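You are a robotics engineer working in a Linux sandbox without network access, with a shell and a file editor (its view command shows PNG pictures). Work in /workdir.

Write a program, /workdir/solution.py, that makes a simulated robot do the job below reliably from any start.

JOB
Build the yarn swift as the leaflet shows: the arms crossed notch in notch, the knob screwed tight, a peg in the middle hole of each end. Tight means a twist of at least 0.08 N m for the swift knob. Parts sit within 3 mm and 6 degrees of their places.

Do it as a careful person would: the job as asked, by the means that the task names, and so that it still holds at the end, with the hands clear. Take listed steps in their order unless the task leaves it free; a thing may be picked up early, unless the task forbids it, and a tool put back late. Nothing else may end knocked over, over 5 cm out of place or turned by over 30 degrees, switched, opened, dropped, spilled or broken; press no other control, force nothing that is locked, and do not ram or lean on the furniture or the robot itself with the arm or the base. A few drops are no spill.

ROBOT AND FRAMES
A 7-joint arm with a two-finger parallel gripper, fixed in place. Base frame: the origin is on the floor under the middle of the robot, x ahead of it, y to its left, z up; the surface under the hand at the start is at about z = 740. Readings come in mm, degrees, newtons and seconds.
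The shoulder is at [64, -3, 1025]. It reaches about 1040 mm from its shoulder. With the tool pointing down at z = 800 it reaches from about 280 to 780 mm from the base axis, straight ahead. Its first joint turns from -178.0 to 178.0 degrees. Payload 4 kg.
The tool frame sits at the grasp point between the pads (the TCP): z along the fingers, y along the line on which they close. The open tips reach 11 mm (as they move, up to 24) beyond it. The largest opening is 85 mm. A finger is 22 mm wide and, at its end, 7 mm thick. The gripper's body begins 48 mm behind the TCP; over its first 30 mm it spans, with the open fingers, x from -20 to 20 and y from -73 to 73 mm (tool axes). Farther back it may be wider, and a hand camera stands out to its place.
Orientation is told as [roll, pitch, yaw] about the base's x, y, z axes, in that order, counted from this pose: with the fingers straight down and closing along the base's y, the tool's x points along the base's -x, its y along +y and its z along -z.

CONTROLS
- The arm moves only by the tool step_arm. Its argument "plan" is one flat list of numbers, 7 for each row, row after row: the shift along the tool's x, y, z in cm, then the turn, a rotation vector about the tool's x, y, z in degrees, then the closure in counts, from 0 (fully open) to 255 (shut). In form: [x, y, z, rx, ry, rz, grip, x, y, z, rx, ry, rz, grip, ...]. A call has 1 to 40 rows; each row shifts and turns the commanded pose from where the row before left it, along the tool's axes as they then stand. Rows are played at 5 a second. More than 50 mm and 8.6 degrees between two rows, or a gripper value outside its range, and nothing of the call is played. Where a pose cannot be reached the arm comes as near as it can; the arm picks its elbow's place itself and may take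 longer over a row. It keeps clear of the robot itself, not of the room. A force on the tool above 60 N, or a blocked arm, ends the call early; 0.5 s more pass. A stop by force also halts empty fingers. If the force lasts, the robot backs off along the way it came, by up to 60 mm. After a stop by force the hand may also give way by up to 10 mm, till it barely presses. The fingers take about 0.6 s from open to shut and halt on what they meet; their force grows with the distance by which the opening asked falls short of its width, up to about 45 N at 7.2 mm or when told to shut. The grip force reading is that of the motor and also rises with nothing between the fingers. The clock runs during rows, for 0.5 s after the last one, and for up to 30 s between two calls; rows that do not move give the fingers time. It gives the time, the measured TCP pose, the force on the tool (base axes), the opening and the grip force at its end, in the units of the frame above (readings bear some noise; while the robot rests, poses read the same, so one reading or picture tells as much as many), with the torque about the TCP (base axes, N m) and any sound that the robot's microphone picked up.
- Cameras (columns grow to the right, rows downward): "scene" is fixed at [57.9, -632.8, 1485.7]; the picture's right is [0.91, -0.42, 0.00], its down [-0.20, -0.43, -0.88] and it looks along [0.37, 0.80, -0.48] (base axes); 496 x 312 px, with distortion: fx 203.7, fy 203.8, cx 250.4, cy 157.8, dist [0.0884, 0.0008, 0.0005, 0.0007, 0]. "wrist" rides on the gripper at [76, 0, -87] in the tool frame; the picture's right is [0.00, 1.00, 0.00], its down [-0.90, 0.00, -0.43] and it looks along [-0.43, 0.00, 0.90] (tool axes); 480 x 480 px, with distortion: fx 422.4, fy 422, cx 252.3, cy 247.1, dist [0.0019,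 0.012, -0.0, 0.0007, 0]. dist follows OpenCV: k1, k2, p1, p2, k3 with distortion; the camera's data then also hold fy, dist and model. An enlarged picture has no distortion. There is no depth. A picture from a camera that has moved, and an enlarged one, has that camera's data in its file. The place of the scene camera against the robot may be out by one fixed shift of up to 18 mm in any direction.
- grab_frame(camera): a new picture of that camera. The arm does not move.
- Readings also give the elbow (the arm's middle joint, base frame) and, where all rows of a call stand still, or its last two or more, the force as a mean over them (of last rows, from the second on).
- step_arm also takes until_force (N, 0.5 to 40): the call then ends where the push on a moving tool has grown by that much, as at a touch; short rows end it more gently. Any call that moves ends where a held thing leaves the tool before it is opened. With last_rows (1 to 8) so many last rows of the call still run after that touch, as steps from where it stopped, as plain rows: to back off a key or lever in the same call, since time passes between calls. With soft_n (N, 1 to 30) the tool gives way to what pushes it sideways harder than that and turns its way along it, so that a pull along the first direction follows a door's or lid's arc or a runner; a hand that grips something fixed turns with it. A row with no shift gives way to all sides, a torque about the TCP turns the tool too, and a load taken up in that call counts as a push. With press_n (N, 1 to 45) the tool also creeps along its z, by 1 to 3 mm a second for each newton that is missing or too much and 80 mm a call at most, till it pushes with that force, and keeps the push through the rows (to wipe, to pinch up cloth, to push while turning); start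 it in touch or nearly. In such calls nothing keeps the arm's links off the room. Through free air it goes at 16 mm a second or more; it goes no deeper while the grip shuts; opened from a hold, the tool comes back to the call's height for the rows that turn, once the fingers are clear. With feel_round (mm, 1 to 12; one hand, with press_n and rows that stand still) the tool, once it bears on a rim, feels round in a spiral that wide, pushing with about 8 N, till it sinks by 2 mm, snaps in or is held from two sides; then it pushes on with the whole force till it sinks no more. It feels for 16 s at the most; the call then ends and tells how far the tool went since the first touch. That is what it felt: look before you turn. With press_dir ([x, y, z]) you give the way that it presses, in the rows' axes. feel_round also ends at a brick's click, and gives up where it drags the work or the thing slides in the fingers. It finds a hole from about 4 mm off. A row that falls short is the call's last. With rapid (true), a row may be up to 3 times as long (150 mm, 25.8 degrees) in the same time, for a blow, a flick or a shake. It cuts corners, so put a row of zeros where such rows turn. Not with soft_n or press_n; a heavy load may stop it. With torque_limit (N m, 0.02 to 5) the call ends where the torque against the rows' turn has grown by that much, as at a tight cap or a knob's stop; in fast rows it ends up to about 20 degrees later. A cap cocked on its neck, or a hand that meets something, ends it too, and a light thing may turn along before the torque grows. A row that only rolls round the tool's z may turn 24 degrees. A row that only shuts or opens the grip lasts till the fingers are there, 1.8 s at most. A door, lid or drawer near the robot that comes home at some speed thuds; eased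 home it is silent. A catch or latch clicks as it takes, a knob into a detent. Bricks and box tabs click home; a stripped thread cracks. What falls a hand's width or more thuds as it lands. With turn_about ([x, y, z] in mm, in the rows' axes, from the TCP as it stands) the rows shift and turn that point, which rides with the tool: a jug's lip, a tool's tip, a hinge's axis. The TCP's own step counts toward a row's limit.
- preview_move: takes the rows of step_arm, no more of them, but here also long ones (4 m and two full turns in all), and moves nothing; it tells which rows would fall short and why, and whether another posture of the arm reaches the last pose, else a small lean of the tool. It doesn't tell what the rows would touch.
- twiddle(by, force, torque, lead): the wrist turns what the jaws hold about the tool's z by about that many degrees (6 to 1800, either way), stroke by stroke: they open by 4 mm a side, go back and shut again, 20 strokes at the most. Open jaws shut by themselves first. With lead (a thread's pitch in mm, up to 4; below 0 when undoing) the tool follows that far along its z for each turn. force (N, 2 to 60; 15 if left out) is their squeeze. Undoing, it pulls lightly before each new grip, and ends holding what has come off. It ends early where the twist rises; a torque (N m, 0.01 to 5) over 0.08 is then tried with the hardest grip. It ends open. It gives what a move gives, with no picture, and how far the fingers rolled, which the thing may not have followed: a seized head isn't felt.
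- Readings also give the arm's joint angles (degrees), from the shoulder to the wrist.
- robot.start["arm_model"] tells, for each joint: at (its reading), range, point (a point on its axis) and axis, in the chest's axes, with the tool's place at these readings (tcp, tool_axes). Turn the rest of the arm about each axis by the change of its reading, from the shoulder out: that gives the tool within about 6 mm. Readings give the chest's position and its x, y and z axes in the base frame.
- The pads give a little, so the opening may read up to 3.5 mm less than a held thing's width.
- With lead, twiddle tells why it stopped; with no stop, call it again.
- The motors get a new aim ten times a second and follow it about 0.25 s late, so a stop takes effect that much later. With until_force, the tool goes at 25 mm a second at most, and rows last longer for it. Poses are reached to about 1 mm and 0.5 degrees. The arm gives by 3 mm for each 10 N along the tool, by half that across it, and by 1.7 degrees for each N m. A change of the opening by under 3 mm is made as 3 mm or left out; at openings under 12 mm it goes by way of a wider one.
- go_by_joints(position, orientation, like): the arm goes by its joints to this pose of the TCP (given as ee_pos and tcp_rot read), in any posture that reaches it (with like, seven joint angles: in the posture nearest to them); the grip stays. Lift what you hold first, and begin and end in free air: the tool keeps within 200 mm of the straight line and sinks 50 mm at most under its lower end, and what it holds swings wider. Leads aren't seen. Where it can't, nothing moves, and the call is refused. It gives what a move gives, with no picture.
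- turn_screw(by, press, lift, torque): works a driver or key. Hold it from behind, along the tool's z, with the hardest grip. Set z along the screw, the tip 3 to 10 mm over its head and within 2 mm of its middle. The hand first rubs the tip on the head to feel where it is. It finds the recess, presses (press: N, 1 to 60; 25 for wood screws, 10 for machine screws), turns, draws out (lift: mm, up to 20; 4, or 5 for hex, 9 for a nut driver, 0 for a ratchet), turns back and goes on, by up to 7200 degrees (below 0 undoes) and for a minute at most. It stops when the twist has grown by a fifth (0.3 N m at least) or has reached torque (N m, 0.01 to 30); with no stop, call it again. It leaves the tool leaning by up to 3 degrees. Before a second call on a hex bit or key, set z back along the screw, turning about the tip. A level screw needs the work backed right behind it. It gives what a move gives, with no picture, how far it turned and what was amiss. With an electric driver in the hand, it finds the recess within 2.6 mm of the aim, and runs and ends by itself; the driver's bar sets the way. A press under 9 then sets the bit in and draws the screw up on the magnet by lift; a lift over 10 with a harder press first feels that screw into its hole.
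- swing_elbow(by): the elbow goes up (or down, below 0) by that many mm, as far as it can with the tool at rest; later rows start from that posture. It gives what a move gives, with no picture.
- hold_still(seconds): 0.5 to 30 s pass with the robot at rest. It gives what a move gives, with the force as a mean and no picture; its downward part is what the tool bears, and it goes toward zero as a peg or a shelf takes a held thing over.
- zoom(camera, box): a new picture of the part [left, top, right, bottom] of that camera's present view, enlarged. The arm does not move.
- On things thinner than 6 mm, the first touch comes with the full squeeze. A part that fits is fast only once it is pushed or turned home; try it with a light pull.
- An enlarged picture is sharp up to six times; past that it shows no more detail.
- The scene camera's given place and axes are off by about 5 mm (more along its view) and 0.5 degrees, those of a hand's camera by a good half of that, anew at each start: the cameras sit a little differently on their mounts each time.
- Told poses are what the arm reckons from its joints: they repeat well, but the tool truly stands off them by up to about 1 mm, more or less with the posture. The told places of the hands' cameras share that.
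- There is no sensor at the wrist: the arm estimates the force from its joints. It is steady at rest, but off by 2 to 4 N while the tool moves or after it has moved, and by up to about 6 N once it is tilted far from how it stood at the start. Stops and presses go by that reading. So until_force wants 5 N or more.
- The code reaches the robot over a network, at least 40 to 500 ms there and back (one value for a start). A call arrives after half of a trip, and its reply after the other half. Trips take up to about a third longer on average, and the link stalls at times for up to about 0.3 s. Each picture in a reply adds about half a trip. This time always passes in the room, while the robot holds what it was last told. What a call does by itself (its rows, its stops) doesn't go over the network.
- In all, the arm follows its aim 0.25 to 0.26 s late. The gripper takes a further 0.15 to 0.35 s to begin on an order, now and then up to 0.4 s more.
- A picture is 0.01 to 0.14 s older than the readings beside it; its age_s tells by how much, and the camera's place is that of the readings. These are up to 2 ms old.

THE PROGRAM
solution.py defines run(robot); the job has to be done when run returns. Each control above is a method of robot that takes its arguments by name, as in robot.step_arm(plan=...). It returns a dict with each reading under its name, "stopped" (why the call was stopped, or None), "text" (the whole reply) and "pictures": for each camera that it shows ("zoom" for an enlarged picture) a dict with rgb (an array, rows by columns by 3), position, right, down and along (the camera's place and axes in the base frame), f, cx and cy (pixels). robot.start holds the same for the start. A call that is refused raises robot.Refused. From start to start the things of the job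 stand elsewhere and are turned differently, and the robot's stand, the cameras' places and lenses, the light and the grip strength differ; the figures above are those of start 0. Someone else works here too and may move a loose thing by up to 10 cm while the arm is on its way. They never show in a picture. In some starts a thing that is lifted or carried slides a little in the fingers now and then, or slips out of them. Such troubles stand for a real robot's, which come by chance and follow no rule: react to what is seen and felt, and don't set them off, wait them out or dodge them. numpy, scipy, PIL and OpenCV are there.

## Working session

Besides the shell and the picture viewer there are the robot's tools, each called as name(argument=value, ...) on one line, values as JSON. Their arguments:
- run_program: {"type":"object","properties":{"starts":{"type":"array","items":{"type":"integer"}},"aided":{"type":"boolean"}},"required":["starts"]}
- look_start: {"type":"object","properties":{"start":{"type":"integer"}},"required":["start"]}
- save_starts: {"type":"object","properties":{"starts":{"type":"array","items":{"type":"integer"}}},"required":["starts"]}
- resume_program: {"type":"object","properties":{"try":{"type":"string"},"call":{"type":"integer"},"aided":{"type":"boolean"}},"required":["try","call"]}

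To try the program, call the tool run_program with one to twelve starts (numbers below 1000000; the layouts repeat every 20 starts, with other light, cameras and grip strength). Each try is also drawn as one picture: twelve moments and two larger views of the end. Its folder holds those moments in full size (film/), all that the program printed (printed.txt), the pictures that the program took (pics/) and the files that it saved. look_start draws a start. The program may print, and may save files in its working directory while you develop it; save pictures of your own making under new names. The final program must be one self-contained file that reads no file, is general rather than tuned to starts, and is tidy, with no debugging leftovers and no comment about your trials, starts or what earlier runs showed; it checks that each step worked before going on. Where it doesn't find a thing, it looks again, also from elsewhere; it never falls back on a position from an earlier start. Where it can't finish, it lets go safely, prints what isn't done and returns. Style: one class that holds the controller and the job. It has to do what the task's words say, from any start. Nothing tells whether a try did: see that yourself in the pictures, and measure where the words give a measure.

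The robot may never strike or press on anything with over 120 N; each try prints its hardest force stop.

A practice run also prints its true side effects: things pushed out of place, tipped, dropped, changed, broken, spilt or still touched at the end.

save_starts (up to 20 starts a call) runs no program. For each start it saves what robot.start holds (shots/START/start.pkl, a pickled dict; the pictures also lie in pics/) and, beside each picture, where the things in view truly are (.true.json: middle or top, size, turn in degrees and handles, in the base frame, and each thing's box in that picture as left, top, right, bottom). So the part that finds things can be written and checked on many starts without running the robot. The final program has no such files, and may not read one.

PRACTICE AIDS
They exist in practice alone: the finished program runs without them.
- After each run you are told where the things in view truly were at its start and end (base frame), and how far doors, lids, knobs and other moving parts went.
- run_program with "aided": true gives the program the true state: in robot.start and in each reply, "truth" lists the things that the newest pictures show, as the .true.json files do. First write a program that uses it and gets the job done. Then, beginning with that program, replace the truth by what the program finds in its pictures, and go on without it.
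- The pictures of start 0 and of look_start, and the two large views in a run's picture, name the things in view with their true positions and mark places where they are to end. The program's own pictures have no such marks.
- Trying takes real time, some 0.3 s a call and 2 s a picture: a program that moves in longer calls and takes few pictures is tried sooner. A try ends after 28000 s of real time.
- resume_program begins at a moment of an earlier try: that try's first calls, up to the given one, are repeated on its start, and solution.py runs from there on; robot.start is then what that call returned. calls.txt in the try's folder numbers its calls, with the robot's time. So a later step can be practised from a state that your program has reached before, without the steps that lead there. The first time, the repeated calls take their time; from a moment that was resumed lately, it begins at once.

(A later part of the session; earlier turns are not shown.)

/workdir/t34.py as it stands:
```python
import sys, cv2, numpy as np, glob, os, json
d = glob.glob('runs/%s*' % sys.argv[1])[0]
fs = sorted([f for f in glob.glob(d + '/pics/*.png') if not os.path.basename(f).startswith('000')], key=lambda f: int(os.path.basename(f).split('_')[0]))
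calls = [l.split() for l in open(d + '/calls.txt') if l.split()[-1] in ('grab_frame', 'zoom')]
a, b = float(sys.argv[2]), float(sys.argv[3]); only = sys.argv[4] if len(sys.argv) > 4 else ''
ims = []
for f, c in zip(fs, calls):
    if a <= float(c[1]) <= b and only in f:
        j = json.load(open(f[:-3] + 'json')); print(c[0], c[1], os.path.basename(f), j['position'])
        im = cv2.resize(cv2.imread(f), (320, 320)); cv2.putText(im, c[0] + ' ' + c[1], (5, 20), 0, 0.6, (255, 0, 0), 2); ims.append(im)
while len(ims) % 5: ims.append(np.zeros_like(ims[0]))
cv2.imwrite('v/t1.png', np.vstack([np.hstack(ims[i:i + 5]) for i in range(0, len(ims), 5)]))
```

run_program(starts=[616,617,601,602,603,604,605,606,608,609,611,613], aided=false)

```text
start 616: the program ran to its end; ended at 797 s after 411 calls; force stops 0; side effects: none; picture: runs/092_start616/film.png
truly, at the start (base frame, mm): swift arm middle [501.0, 233.0, 758.0], turned -45.0 degrees; swift arm middle [542.0, 273.0, 758.0], turned -45.0 degrees; swift peg middle [402.0, 480.0, 802.0], turned -45.0 degrees; swift peg middle [360.0, 523.0, 802.0], turned -45.0 degrees; swift peg middle [452.0, 530.0, 802.0], turned -45.0 degrees; swift peg middle [409.0, 572.0, 802.0], turned -45.0 degrees; swift knob middle [817.0, 215.0, 762.0], turned 144.0 degrees; yarn swift project board middle [597.0, 328.0, 752.0], turned -45.0 degrees; swift foot middle [621.0, 353.0, 785.0], turned -45.0 degrees
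truly, at the end (base frame, mm): swift arm middle [621.0, 353.0, 798.0], turned -45.0 degrees; swift arm middle [622.0, 353.0, 798.0], turned 45.0 degrees; swift peg middle [516.0, 247.0, 845.0], turned -174.0 degrees; swift peg middle [727.0, 247.0, 845.0], turned -59.0 degrees; swift peg middle [728.0, 459.0, 845.0], turned -76.0 degrees; swift peg middle [516.0, 460.0, 845.0], turned -59.0 degrees; swift knob middle [622.0, 353.0, 822.0], turned -65.0 degrees; yarn swift project board middle [597.0, 328.0, 752.0], turned -45.0 degrees; swift foot middle [622.0, 353.0, 785.0], turned -45.0 degrees
The swift is built.

start 617: the program ran to its end; ended at 678 s after 373 calls; force stops 0; side effects: none; picture: runs/092_start617/film.png
truly, at the start (base frame, mm): swift arm middle [431.0, 162.0, 758.0], turned -45.0 degrees; swift arm middle [471.0, 202.0, 758.0], turned -45.0 degrees; swift peg middle [331.0, 410.0, 802.0], turned -45.0 degrees; swift peg middle [289.0, 452.0, 802.0], turned -45.0 degrees; swift peg middle [381.0, 459.0, 802.0], turned -45.0 degrees; swift peg middle [339.0, 501.0, 802.0], turned -45.0 degrees; swift knob middle [793.0, 45.0, 762.0], turned -39.0 degrees; yarn swift project board middle [526.0, 258.0, 752.0], turned -45.0 degrees; swift foot middle [551.0, 282.0, 785.0], turned -45.0 degrees
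truly, at the end (base frame, mm): swift arm middle [551.0, 283.0, 798.0], turned -45.0 degrees; swift arm middle [551.0, 283.0, 798.0], turned 46.0 degrees; swift peg middle [447.0, 175.0, 845.0], turned 120.0 degrees; swift peg middle [657.0, 177.0, 845.0], turned -60.0 degrees; swift peg middle [655.0, 391.0, 845.0], turned -74.0 degrees; swift peg middle [444.0, 388.0, 845.0], turned -60.0 degrees; swift knob middle [551.0, 283.0, 822.0], turned 41.0 degrees; swift foot middle [551.0, 283.0, 785.0], turned -45.0 degrees; yarn swift project board middle [526.0, 258.0, 752.0], turned -45.0 degrees
The swift is built.

start 601: the program ran to its end; ended at 813 s after 465 calls; force stops 0; side effects: none; picture: runs/092_start601/film.png
truly, at the start (base frame, mm): swift arm middle [395.0, 197.0, 758.0], turned -45.0 degrees; swift arm middle [435.0, 238.0, 758.0], turned -45.0 degrees; swift peg middle [296.0, 445.0, 802.0], turned -45.0 degrees; swift peg middle [254.0, 487.0, 802.0], turned -45.0 degrees; swift peg middle [346.0, 494.0, 802.0], turned -45.0 degrees; swift peg middle [303.0, 537.0, 802.0], turned -45.0 degrees; swift knob middle [620.0, 90.0, 762.0], turned 150.0 degrees; swift foot middle [515.0, 318.0, 785.0], turned -45.0 degrees; yarn swift project board middle [491.0, 293.0, 752.0], turned -45.0 degrees
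truly, at the end (base frame, mm): swift arm middle [516.0, 319.0, 798.0], turned -44.0 degrees; swift arm middle [516.0, 319.0, 798.0], turned 46.0 degrees; swift peg middle [407.0, 423.0, 845.0], turned 122.0 degrees; swift peg middle [624.0, 214.0, 845.0], turned -76.0 degrees; swift peg middle [621.0, 426.0, 845.0], turned -75.0 degrees; swift peg middle [411.0, 211.0, 845.0], turned -149.0 degrees; swift knob middle [516.0, 318.0, 822.0], turned -160.0 degrees; swift foot middle [516.0, 318.0, 785.0], turned -45.0 degrees; yarn swift project board middle [491.0, 293.0, 752.0], turned -45.0 degrees; yarn swift leaflet middle [714.0, 533.0, 873.0], turned -43.0 degrees
Trying again, as the second peg slipped out of the fingers.
The swift is built.

start 602: the program ran to its end; ended at 637 s after 396 calls; force stops 0; side effects: none; picture: runs/092_start602/film.png
truly, at the start (base frame, mm): swift arm middle [395.0, 268.0, 758.0], turned -45.0 degrees; swift arm middle [435.0, 308.0, 758.0], turned -45.0 degrees; swift peg middle [296.0, 516.0, 802.0], turned -45.0 degrees; swift peg middle [254.0, 558.0, 802.0], turned -45.0 degrees; swift peg middle [346.0, 565.0, 802.0], turned -45.0 degrees; swift peg middle [303.0, 608.0, 802.0], turned -45.0 degrees; swift knob middle [693.0, 290.0, 762.0], turned 170.0 degrees
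truly, at the end (base frame, mm): swift arm middle [515.0, 389.0, 798.0], turned -45.0 degrees; swift arm middle [515.0, 389.0, 798.0], turned 45.0 degrees; swift peg middle [409.0, 283.0, 845.0], turned -167.0 degrees; swift peg middle [621.0, 282.0, 845.0], turned -78.0 degrees; swift peg middle [622.0, 494.0, 845.0], turned -78.0 degrees; swift peg middle [410.0, 496.0, 845.0], turned -76.0 degrees; swift knob middle [516.0, 389.0, 822.0], turned -145.0 degrees; swift foot middle [516.0, 389.0, 785.0], turned -45.0 degrees; yarn swift project board middle [491.0, 364.0, 752.0], turned -45.0 degrees
The swift is built.

start 603: the program ran to its end; ended at 785 s after 433 calls; force stops 0; side effects: none; picture: runs/092_start603/film.png
truly, at the start (base frame, mm): swift arm middle [395.0, 339.0, 758.0], turned -45.0 degrees; swift arm middle [435.0, 379.0, 758.0], turned -45.0 degrees; swift peg middle [296.0, 586.0, 802.0], turned -45.0 degrees; swift peg middle [254.0, 629.0, 802.0], turned -45.0 degrees; swift peg middle [346.0, 636.0, 802.0], turned -45.0 degrees; swift peg middle [303.0, 678.0, 802.0], turned -45.0 degrees; swift knob middle [633.0, 314.0, 762.0], turned -101.0 degrees; yarn swift project board middle [491.0, 434.0, 752.0], turned -45.0 degrees; swift foot middle [515.0, 459.0, 785.0], turned -45.0 degrees
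truly, at the end (base frame, mm): swift arm middle [515.0, 459.0, 798.0], turned -43.0 degrees; swift arm middle [515.0, 459.0, 798.0], turned -135.0 degrees; swift peg middle [408.0, 354.0, 845.0], turned 13.0 degrees; swift peg middle [406.0, 563.0, 845.0], turned -75.0 degrees; swift peg middle [622.0, 565.0, 845.0], turned -89.0 degrees; swift peg middle [624.0, 357.0, 845.0], turned -76.0 degrees; swift knob middle [516.0, 459.0, 822.0], turned -54.0 degrees; yarn swift project board middle [491.0, 434.0, 752.0], turned -45.0 degrees; swift foot middle [516.0, 459.0, 785.0], turned -45.0 degrees
Trying again, as the upper arm slipped out of the fingers.
Trying again, as the fourth peg cannot be brought to its place.
The swift is built.

start 604: the program ran to its end; ended at 877 s after 457 calls; force stops 0; side effects: none; picture: runs/092_start604/film.png
truly, at the start (base frame, mm): swift arm middle [431.0, 162.0, 758.0], turned -45.0 degrees; swift arm middle [471.0, 202.0, 758.0], turned -45.0 degrees; swift peg middle [331.0, 410.0, 802.0], turned -45.0 degrees; swift peg middle [289.0, 452.0, 802.0], turned -45.0 degrees; swift peg middle [381.0, 459.0, 802.0], turned -45.0 degrees; swift peg middle [339.0, 501.0, 802.0], turned -45.0 degrees; swift knob middle [737.0, 205.0, 762.0], turned -4.0 degrees; swift foot middle [551.0, 282.0, 785.0], turned -45.0 degrees; yarn swift project board middle [526.0, 258.0, 752.0], turned -45.0 degrees
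truly, at the end (base frame, mm): swift arm middle [552.0, 283.0, 798.0], turned -46.0 degrees; swift arm middle [551.0, 283.0, 798.0], turned 44.0 degrees; swift peg middle [444.0, 179.0, 845.0], turned 118.0 degrees; swift peg middle [655.0, 174.0, 845.0], turned -60.0 degrees; swift peg middle [659.0, 387.0, 845.0], turned -84.0 degrees; swift peg middle [448.0, 392.0, 845.0], turned -60.0 degrees; swift knob middle [551.0, 283.0, 822.0], turned 29.0 degrees; swift foot middle [551.0, 283.0, 785.0], turned -46.0 degrees; yarn swift project board middle [526.0, 258.0, 752.0], turned -45.0 degrees
Trying again, as the upper arm slipped out of the fingers.
The swift is built.

start 605: the program ran to its end; ended at 1059 s after 626 calls; force stops 0; side effects: none; picture: runs/092_start605/film.png
truly, at the start (base frame, mm): swift arm middle [466.0, 268.0, 758.0], turned -45.0 degrees; swift arm middle [506.0, 308.0, 758.0], turned -45.0 degrees; swift peg middle [367.0, 515.0, 802.0], turned -45.0 degrees; swift peg middle [325.0, 558.0, 802.0], turned -45.0 degrees; swift peg middle [416.0, 565.0, 802.0], turned -45.0 degrees; swift peg middle [374.0, 607.0, 802.0], turned -45.0 degrees; swift knob middle [798.0, 313.0, 762.0], turned 57.0 degrees; yarn swift project board middle [561.0, 363.0, 752.0], turned -45.0 degrees; swift foot middle [586.0, 388.0, 785.0], turned -45.0 degrees
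truly, at the end (base frame, mm): swift arm middle [586.0, 388.0, 798.0], turned -45.0 degrees; swift arm middle [586.0, 388.0, 798.0], turned 43.0 degrees; swift peg middle [476.0, 286.0, 845.0], turned 123.0 degrees; swift peg middle [480.0, 495.0, 845.0], turned -60.0 degrees; swift peg middle [692.0, 282.0, 845.0], turned -36.0 degrees; swift peg middle [696.0, 491.0, 845.0], turned -62.0 degrees; swift knob middle [586.0, 388.0, 822.0], turned 165.0 degrees; yarn swift project board middle [561.0, 364.0, 752.0], turned -45.0 degrees; swift foot middle [586.0, 388.0, 785.0], turned -45.0 degrees
Trying again, as something was heard to fall.
The swift is built.

start 606: the program ran to its end; ended at 800 s after 383 calls; force stops 0; side effects: none; picture: runs/092_start606/film.png
truly, at the start (base frame, mm): swift arm middle [395.0, 127.0, 758.0], turned -45.0 degrees; swift arm middle [436.0, 167.0, 758.0], turned -45.0 degrees; swift peg middle [296.0, 374.0, 802.0], turned -45.0 degrees; swift peg middle [254.0, 417.0, 802.0], turned -45.0 degrees; swift peg middle [346.0, 424.0, 802.0], turned -45.0 degrees; swift peg middle [303.0, 466.0, 802.0], turned -45.0 degrees; swift knob middle [612.0, 13.0, 762.0], turned 180.0 degrees; swift foot middle [515.0, 247.0, 785.0], turned -45.0 degrees; yarn swift project board middle [491.0, 222.0, 752.0], turned -45.0 degrees
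truly, at the end (base frame, mm): swift arm middle [516.0, 247.0, 798.0], turned -45.0 degrees; swift arm middle [516.0, 247.0, 798.0], turned 45.0 degrees; swift peg middle [410.0, 140.0, 845.0], turned -74.0 degrees; swift peg middle [409.0, 353.0, 845.0], turned -163.0 degrees; swift peg middle [621.0, 354.0, 845.0], turned -165.0 degrees; swift peg middle [623.0, 142.0, 845.0], turned -57.0 degrees; swift knob middle [516.0, 247.0, 822.0], turned -119.0 degrees; swift foot middle [516.0, 247.0, 785.0], turned -45.0 degrees; yarn swift project board middle [491.0, 222.0, 752.0], turned -45.0 degrees; yarn swift leaflet middle [744.0, 458.0, 873.0], turned -40.0 degrees
The swift is built.

start 608: the program ran to its end; ended at 813 s after 385 calls; force stops 0; side effects: none; picture: runs/092_start608/film.png
truly, at the start (base frame, mm): swift arm middle [360.0, 233.0, 758.0], turned -45.0 degrees; swift arm middle [400.0, 273.0, 758.0], turned -45.0 degrees; swift peg middle [261.0, 480.0, 802.0], turned -45.0 degrees; swift peg middle [218.0, 523.0, 802.0], turned -45.0 degrees; swift peg middle [310.0, 530.0, 802.0], turned -45.0 degrees; swift peg middle [268.0, 572.0, 802.0], turned -45.0 degrees; swift knob middle [661.0, 263.0, 762.0], turned 129.0 degrees
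truly, at the end (base frame, mm): swift arm middle [480.0, 353.0, 798.0], turned -45.0 degrees; swift arm middle [480.0, 353.0, 798.0], turned 45.0 degrees; swift peg middle [375.0, 246.0, 845.0], turned -167.0 degrees; swift peg middle [373.0, 458.0, 845.0], turned -75.0 degrees; swift peg middle [586.0, 460.0, 845.0], turned -76.0 degrees; swift peg middle [586.0, 247.0, 845.0], turned -75.0 degrees; swift knob middle [480.0, 353.0, 822.0], turned -84.0 degrees; swift foot middle [480.0, 353.0, 785.0], turned -45.0 degrees; yarn swift project board middle [455.0, 328.0, 752.0], turned -45.0 degrees
The swift is built.

start 609: the program ran to its end; ended at 717 s after 385 calls; force stops 0; side effects: none; picture: runs/092_start609/film.png
truly, at the start (base frame, mm): swift arm middle [431.0, 233.0, 758.0], turned -45.0 degrees; swift arm middle [471.0, 273.0, 758.0], turned -45.0 degrees; swift peg middle [331.0, 480.0, 802.0], turned -45.0 degrees; swift peg middle [289.0, 523.0, 802.0], turned -45.0 degrees; swift peg middle [381.0, 530.0, 802.0], turned -45.0 degrees; swift peg middle [338.0, 572.0, 802.0], turned -45.0 degrees; swift knob middle [754.0, 193.0, 762.0], turned -80.0 degrees; yarn swift project board middle [526.0, 328.0, 752.0], turned -45.0 degrees; swift foot middle [551.0, 353.0, 785.0], turned -45.0 degrees
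truly, at the end (base frame, mm): swift arm middle [551.0, 353.0, 798.0], turned -44.0 degrees; swift arm middle [551.0, 353.0, 798.0], turned 46.0 degrees; swift peg middle [447.0, 245.0, 845.0], turned -165.0 degrees; swift peg middle [444.0, 458.0, 845.0], turned -58.0 degrees; swift peg middle [655.0, 462.0, 845.0], turned -75.0 degrees; swift peg middle [658.0, 248.0, 845.0], turned -59.0 degrees; swift knob middle [551.0, 353.0, 822.0], turned -29.0 degrees; swift foot middle [551.0, 353.0, 785.0], turned -45.0 degrees; yarn swift project board middle [526.0, 328.0, 752.0], turned -45.0 degrees
The swift is built.

start 611: the program ran to its end; ended at 690 s after 396 calls; force stops 0; side effects: none; picture: runs/092_start611/film.png
truly, at the start (base frame, mm): swift arm middle [466.0, 197.0, 758.0], turned -45.0 degrees; swift arm middle [506.0, 238.0, 758.0], turned -45.0 degrees; swift peg middle [367.0, 445.0, 802.0], turned -45.0 degrees; swift peg middle [324.0, 487.0, 802.0], turned -45.0 degrees; swift peg middle [416.0, 494.0, 802.0], turned -45.0 degrees; swift peg middle [374.0, 537.0, 802.0], turned -45.0 degrees; swift knob middle [726.0, 93.0, 762.0], turned 144.0 degrees
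truly, at the end (base frame, mm): swift arm middle [586.0, 318.0, 798.0], turned -44.0 degrees; swift arm middle [586.0, 318.0, 798.0], turned 46.0 degrees; swift peg middle [482.0, 210.0, 845.0], turned -165.0 degrees; swift peg middle [479.0, 423.0, 845.0], turned -59.0 degrees; swift peg middle [690.0, 427.0, 845.0], turned -75.0 degrees; swift peg middle [694.0, 213.0, 845.0], turned -57.0 degrees; swift knob middle [586.0, 318.0, 822.0], turned -170.0 degrees; yarn swift project board middle [561.0, 293.0, 752.0], turned -45.0 degrees; swift foot middle [586.0, 318.0, 785.0], turned -45.0 degrees
The swift is built.

start 613: the program ran to its end; ended at 648 s after 362 calls; force stops 0; side effects: none; picture: runs/092_start613/film.png
truly, at the start (base frame, mm): swift arm middle [395.0, 197.0, 758.0], turned -45.0 degrees; swift arm middle [435.0, 238.0, 758.0], turned -45.0 degrees; swift peg middle [296.0, 445.0, 802.0], turned -45.0 degrees; swift peg middle [254.0, 487.0, 802.0], turned -45.0 degrees; swift peg middle [346.0, 494.0, 802.0], turned -45.0 degrees; swift peg middle [303.0, 537.0, 802.0], turned -45.0 degrees; swift knob middle [737.0, 160.0, 762.0], turned -155.0 degrees; swift foot middle [515.0, 318.0, 785.0], turned -45.0 degrees; yarn swift project board middle [491.0, 293.0, 752.0], turned -45.0 degrees
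truly, at the end (base frame, mm): swift arm middle [515.0, 318.0, 798.0], turned -44.0 degrees; swift arm middle [515.0, 318.0, 798.0], turned 45.0 degrees; swift peg middle [410.0, 211.0, 845.0], turned 120.0 degrees; swift peg middle [408.0, 423.0, 845.0], turned -76.0 degrees; swift peg middle [621.0, 425.0, 845.0], turned -76.0 degrees; swift peg middle [623.0, 214.0, 845.0], turned -58.0 degrees; swift knob middle [516.0, 318.0, 822.0], turned -104.0 degrees; swift foot middle [516.0, 318.0, 785.0], turned -45.0 degrees; yarn swift project board middle [491.0, 293.0, 752.0], turned -45.0 degrees
The swift is built.
```

```bash
cd /workdir; md5sum solution.py final_092.py runs/092_start605/solution.py; python -m pyflakes solution.py; grep -n -E "open\(|pickle|truth|_log|start [0-9]|^class |^import|^from|print\(" solution.py; awk 'length>120' solution.py | wc -l
python - <<'EOF'
import numpy as np
E={616:((622,353),(-45,45),[(516,247),(727,247),(728,459),(516,460)]),617:((551,283),(-45,46),[(447,175),(657,177),(655,391),(444,388)]),
601:((516,318),(-44,46),[(407,423),(624,214),(621,426),(411,211)]),602:((516,389),(-45,45),[(409,283),(621,282),(622,494),(410,496)]),
603:((516,459),(-43,-135),[(408,354),(406,563),(622,565),(624,357)]),604:((551,283),(-46,44),[(444,179),(655,174),(659,387),(448,392)]),
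605:((586,388),(-45,43),[(476,286),(480,495),(692,282),(696,491)]),606:((516,247),(-45,45),[(410,140),(409,353),(621,354),(623,142)]),
608:((480,353),(-45,45),[(375,246),(373,458),(586,460),(586,247)]),609:((551,353),(-44,46),[(447,245),(444,458),(655,462),(658,248)]),
611:((586,318),(-44,46),[(482,210),(479,423),(690,427),(694,213)]),613:((516,318),(-44,45),[(410,211),(408,423),(621,425),(623,214)])}
for s,(c,a,P) in E.items():
    H=[np.array(c)+150*k*np.array([np.cos(np.radians(t)),np.sin(np.radians(t))]) for t in a for k in(1,-1)]
    d=np.linalg.norm(np.array(P)[:,None]-np.array(H),axis=2)
    print(s,'cross',(a[1]-a[0])%180,'holes',sorted(d.argmin(1).tolist()),'worst peg %.1f mm'%d.min(1).max())
EOF
grep -h "STOP" runs/07[23]_*/log.txt | grep -i torque | cut -c1-200 | head -3
grep -n go_by_joints runs/092_start605/calls.txt runs/092_start603/calls.txt
```

```text
937f5f29a14f96f98d8c663f73fe5aa4  solution.py
937f5f29a14f96f98d8c663f73fe5aa4  final_092.py
937f5f29a14f96f98d8c663f73fe5aa4  runs/092_start605/solution.py
6:from copy import copy
7:from itertools import combinations, product
8:from types import SimpleNamespace
10:import cv2
11:import numpy as np
12:from numpy.linalg import inv, norm
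13:from scipy.ndimage import gaussian_filter1d
14:from scipy.optimize import least_squares
15:from scipy.spatial.transform import Rotation
803:class SwiftBuilder:
1225:            print(f"Going on, though {trouble}.")
2088:                    print(f"Giving up, as {trouble}.")
2090:                print(f"Trying again, as {trouble}.")
2094:        print("Not done: " + "; ".join(lacks) + "." if lacks else "The swift is built.")
0
616 cross 90 holes [0, 1, 2, 3] worst peg 1.1 mm
617 cross 91 holes [0, 1, 2, 3] worst peg 1.4 mm
601 cross 90 holes [0, 1, 2, 3] worst peg 1.4 mm
602 cross 90 holes [0, 1, 2, 3] worst peg 1.4 mm
603 cross 88 holes [0, 1, 2, 3] worst peg 2.2 mm
604 cross 90 holes [0, 1, 2, 3] worst peg 1.6 mm
605 cross 88 holes [0, 1, 2, 3] worst peg 0.9 mm
606 cross 90 holes [0, 1, 2, 3] worst peg 1.4 mm
608 cross 90 holes [0, 1, 2, 3] worst peg 1.4 mm
609 cross 90 holes [0, 1, 2, 3] worst peg 1.2 mm
611 cross 90 holes [0, 1, 2, 3] worst peg 1.2 mm
613 cross 89 holes [0, 1, 2, 3] worst peg 1.4 mm
 469.6    STOP the twist at the wrist rose to the torque asked for None [585.7, 387.5, 833.1] [0.6, 0.1, 0.4] 79.0
 431.5    STOP the twist at the wrist rose to the torque asked for None [516.1, 247.8, 835.3] [1.3, -0.1, 2.4] 443.0
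 403.1    STOP the twist at the wrist rose to the torque asked for None [621.8, 282.5, 835.6] [-0.2, -1.4, 0.4] 452.0
runs/092_start605/calls.txt:2:2 8.4 s go_by_joints
runs/092_start605/calls.txt:307:307 592.6 s go_by_joints
runs/092_start605/calls.txt:625:625 1058.0 s go_by_joints
runs/092_start603/calls.txt:2:2 8.8 s go_by_joints
runs/092_start603/calls.txt:70:70 160.7 s go_by_joints
runs/092_start603/calls.txt:185:185 536.2 s go_by_joints
runs/092_start603/calls.txt:432:432 784.0 s go_by_joints
python3.13: No module named pyflakes
```

View /workdir/runs/092_start605/film.png

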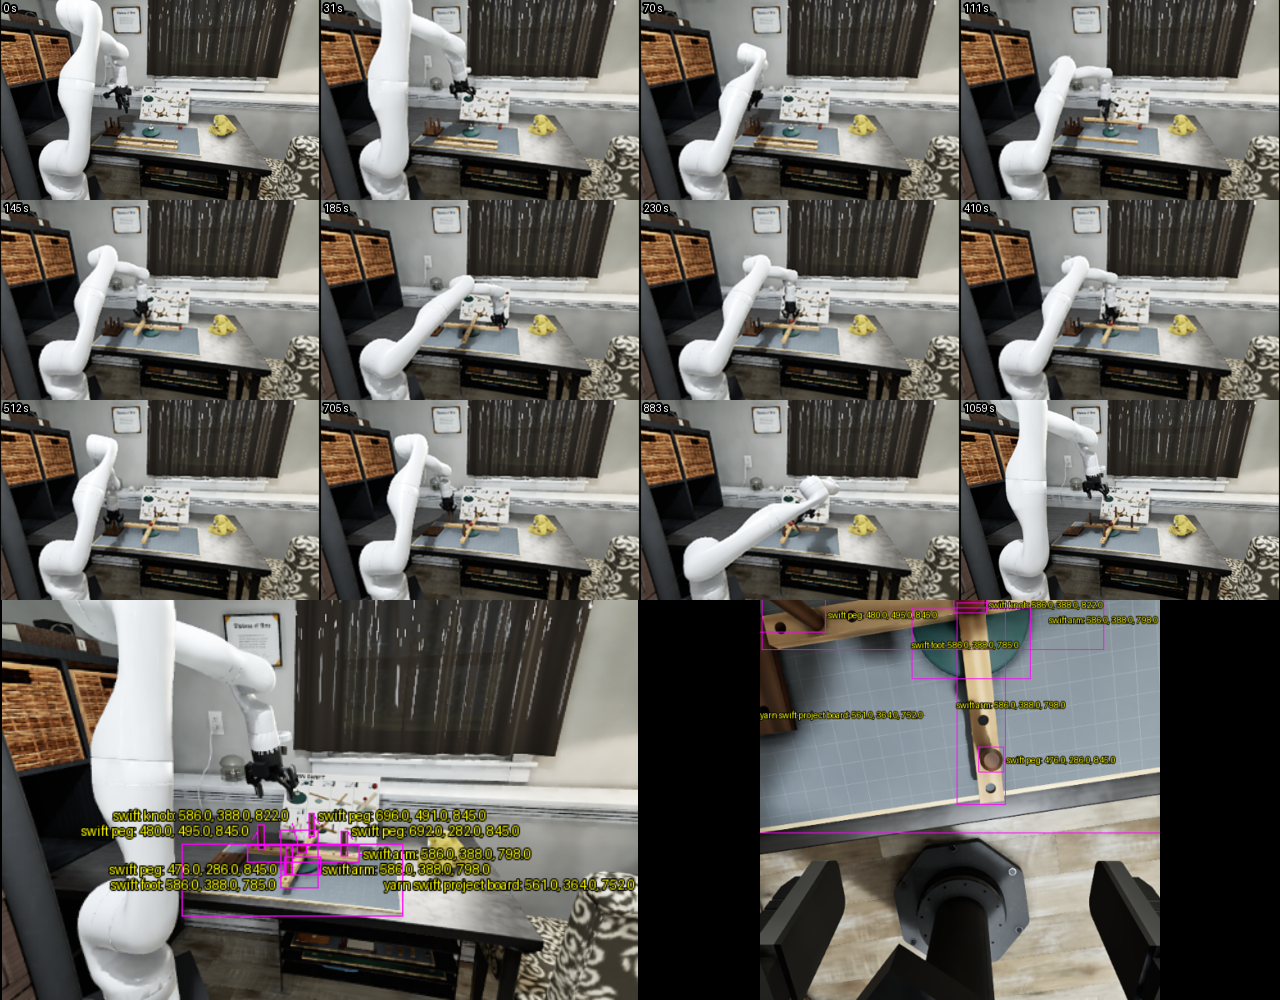

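```bash
cd /workdir; python t34.py 092_start605 578 625 wrist | head -12; cp v/t1.png v/t2.png; python t34.py 092_start603 490 560 wrist | head -16; python - <<'EOF'
import cv2,numpy as np
a,b=cv2.imread('v/t2.png'),cv2.imread('v/t1.png'); cv2.imwrite('v/t3.png',np.vstack([a,b]))
EOF
```

```text
298 579.1 334_wrist.png [517.9, 247.1, 974.7]
304 585.6 340_wrist.png [517.3, 247.1, 1045.2]
310 597.1 346_wrist.png [589.5, 391.7, 1159.8]
312 600.1 349_wrist.png [467.2, 512.3, 1158.9]
314 604.1 351_wrist.png [711.0, 271.8, 1159.6]
316 611.6 353_wrist.png [624.1, 437.6, 1200.5]
160 498.4 193_wrist.png [509.8, 453.5, 971.6]
163 503.8 196_wrist.png [358.3, 676.8, 999.4]
165 507.3 199_wrist.png [357.2, 676.8, 935.1]
172 515.2 206_wrist.png [356.5, 677.8, 953.8]
174 519.9 208_wrist.png [392.0, 547.0, 962.5]
183 532.4 217_wrist.png [385.5, 539.4, 996.4]
188 540.1 223_wrist.png [515.5, 464.3, 1165.5]
190 543.0 225_wrist.png [395.7, 582.1, 1166.1]
192 546.8 227_wrist.png [637.5, 342.8, 1166.6]
194 553.7 229_wrist.png [359.2, 518.7, 1217.1]
```

View /workdir/v/t3.png

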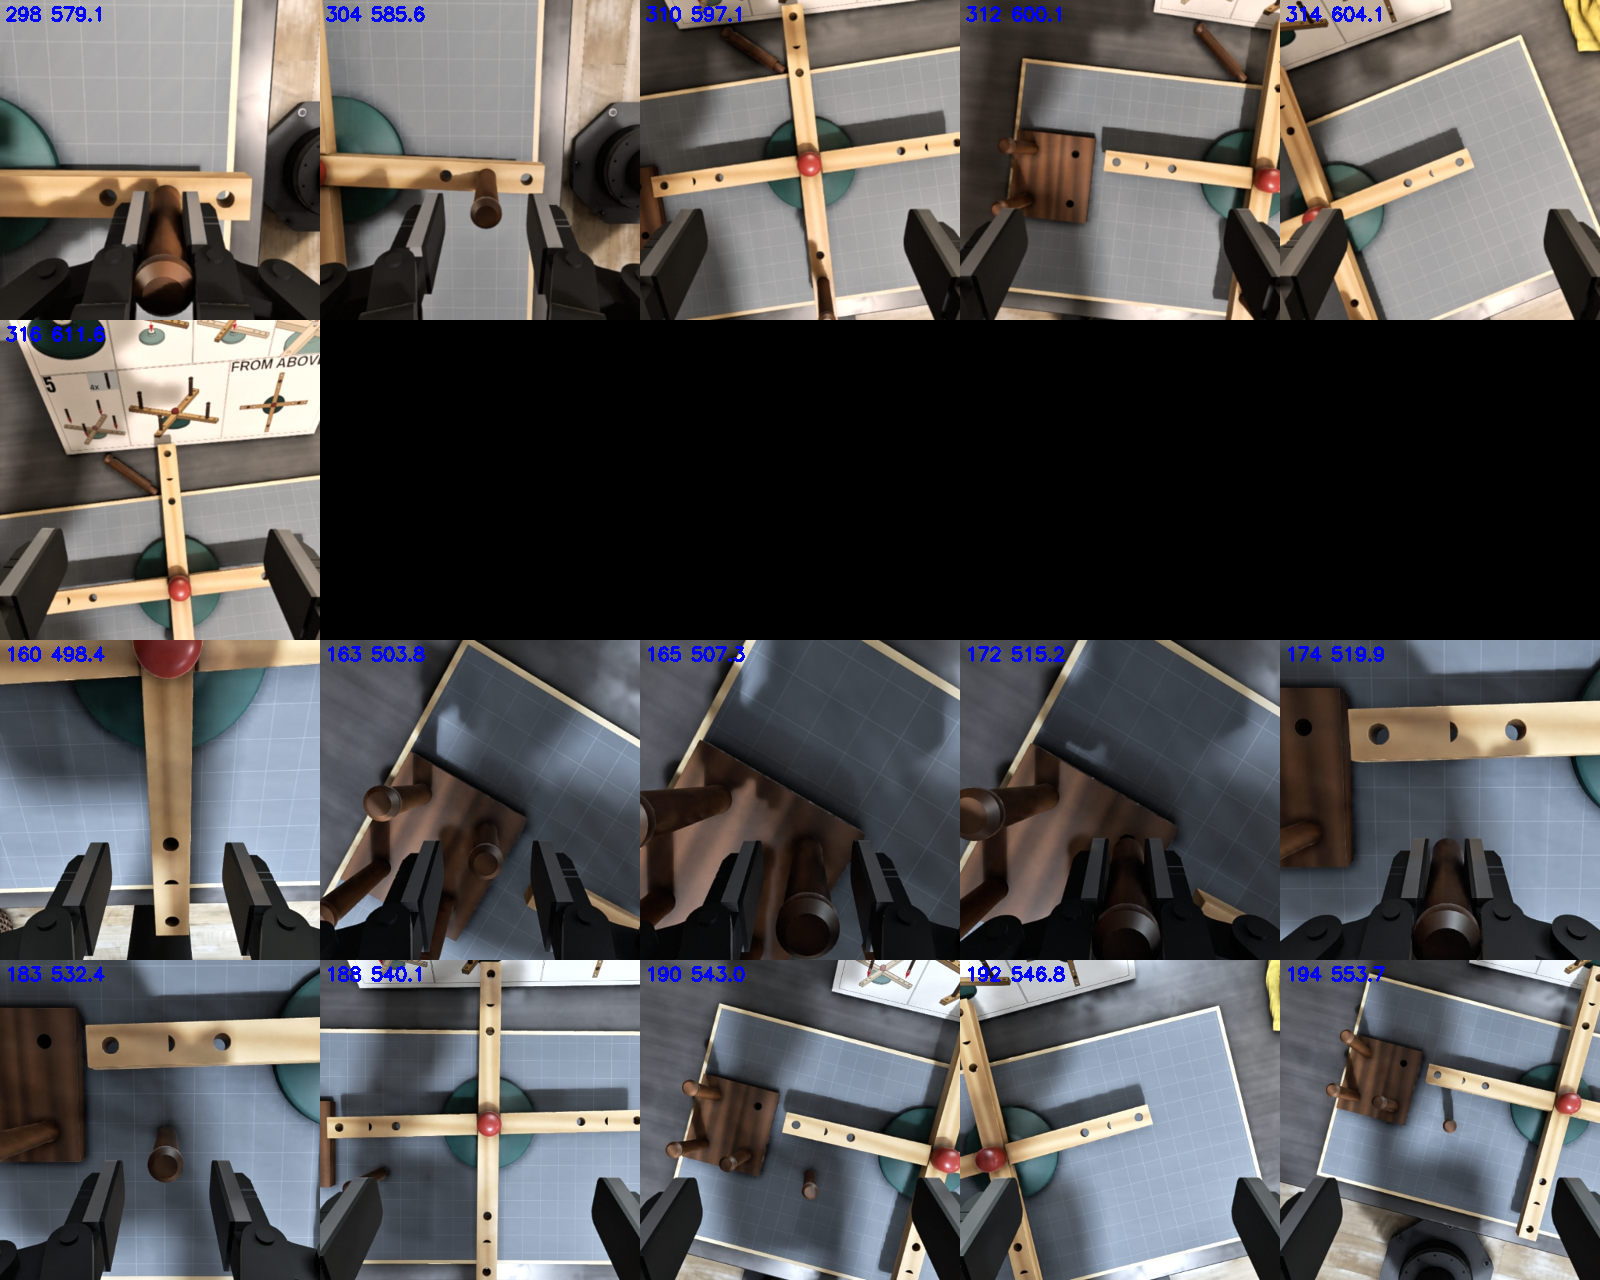

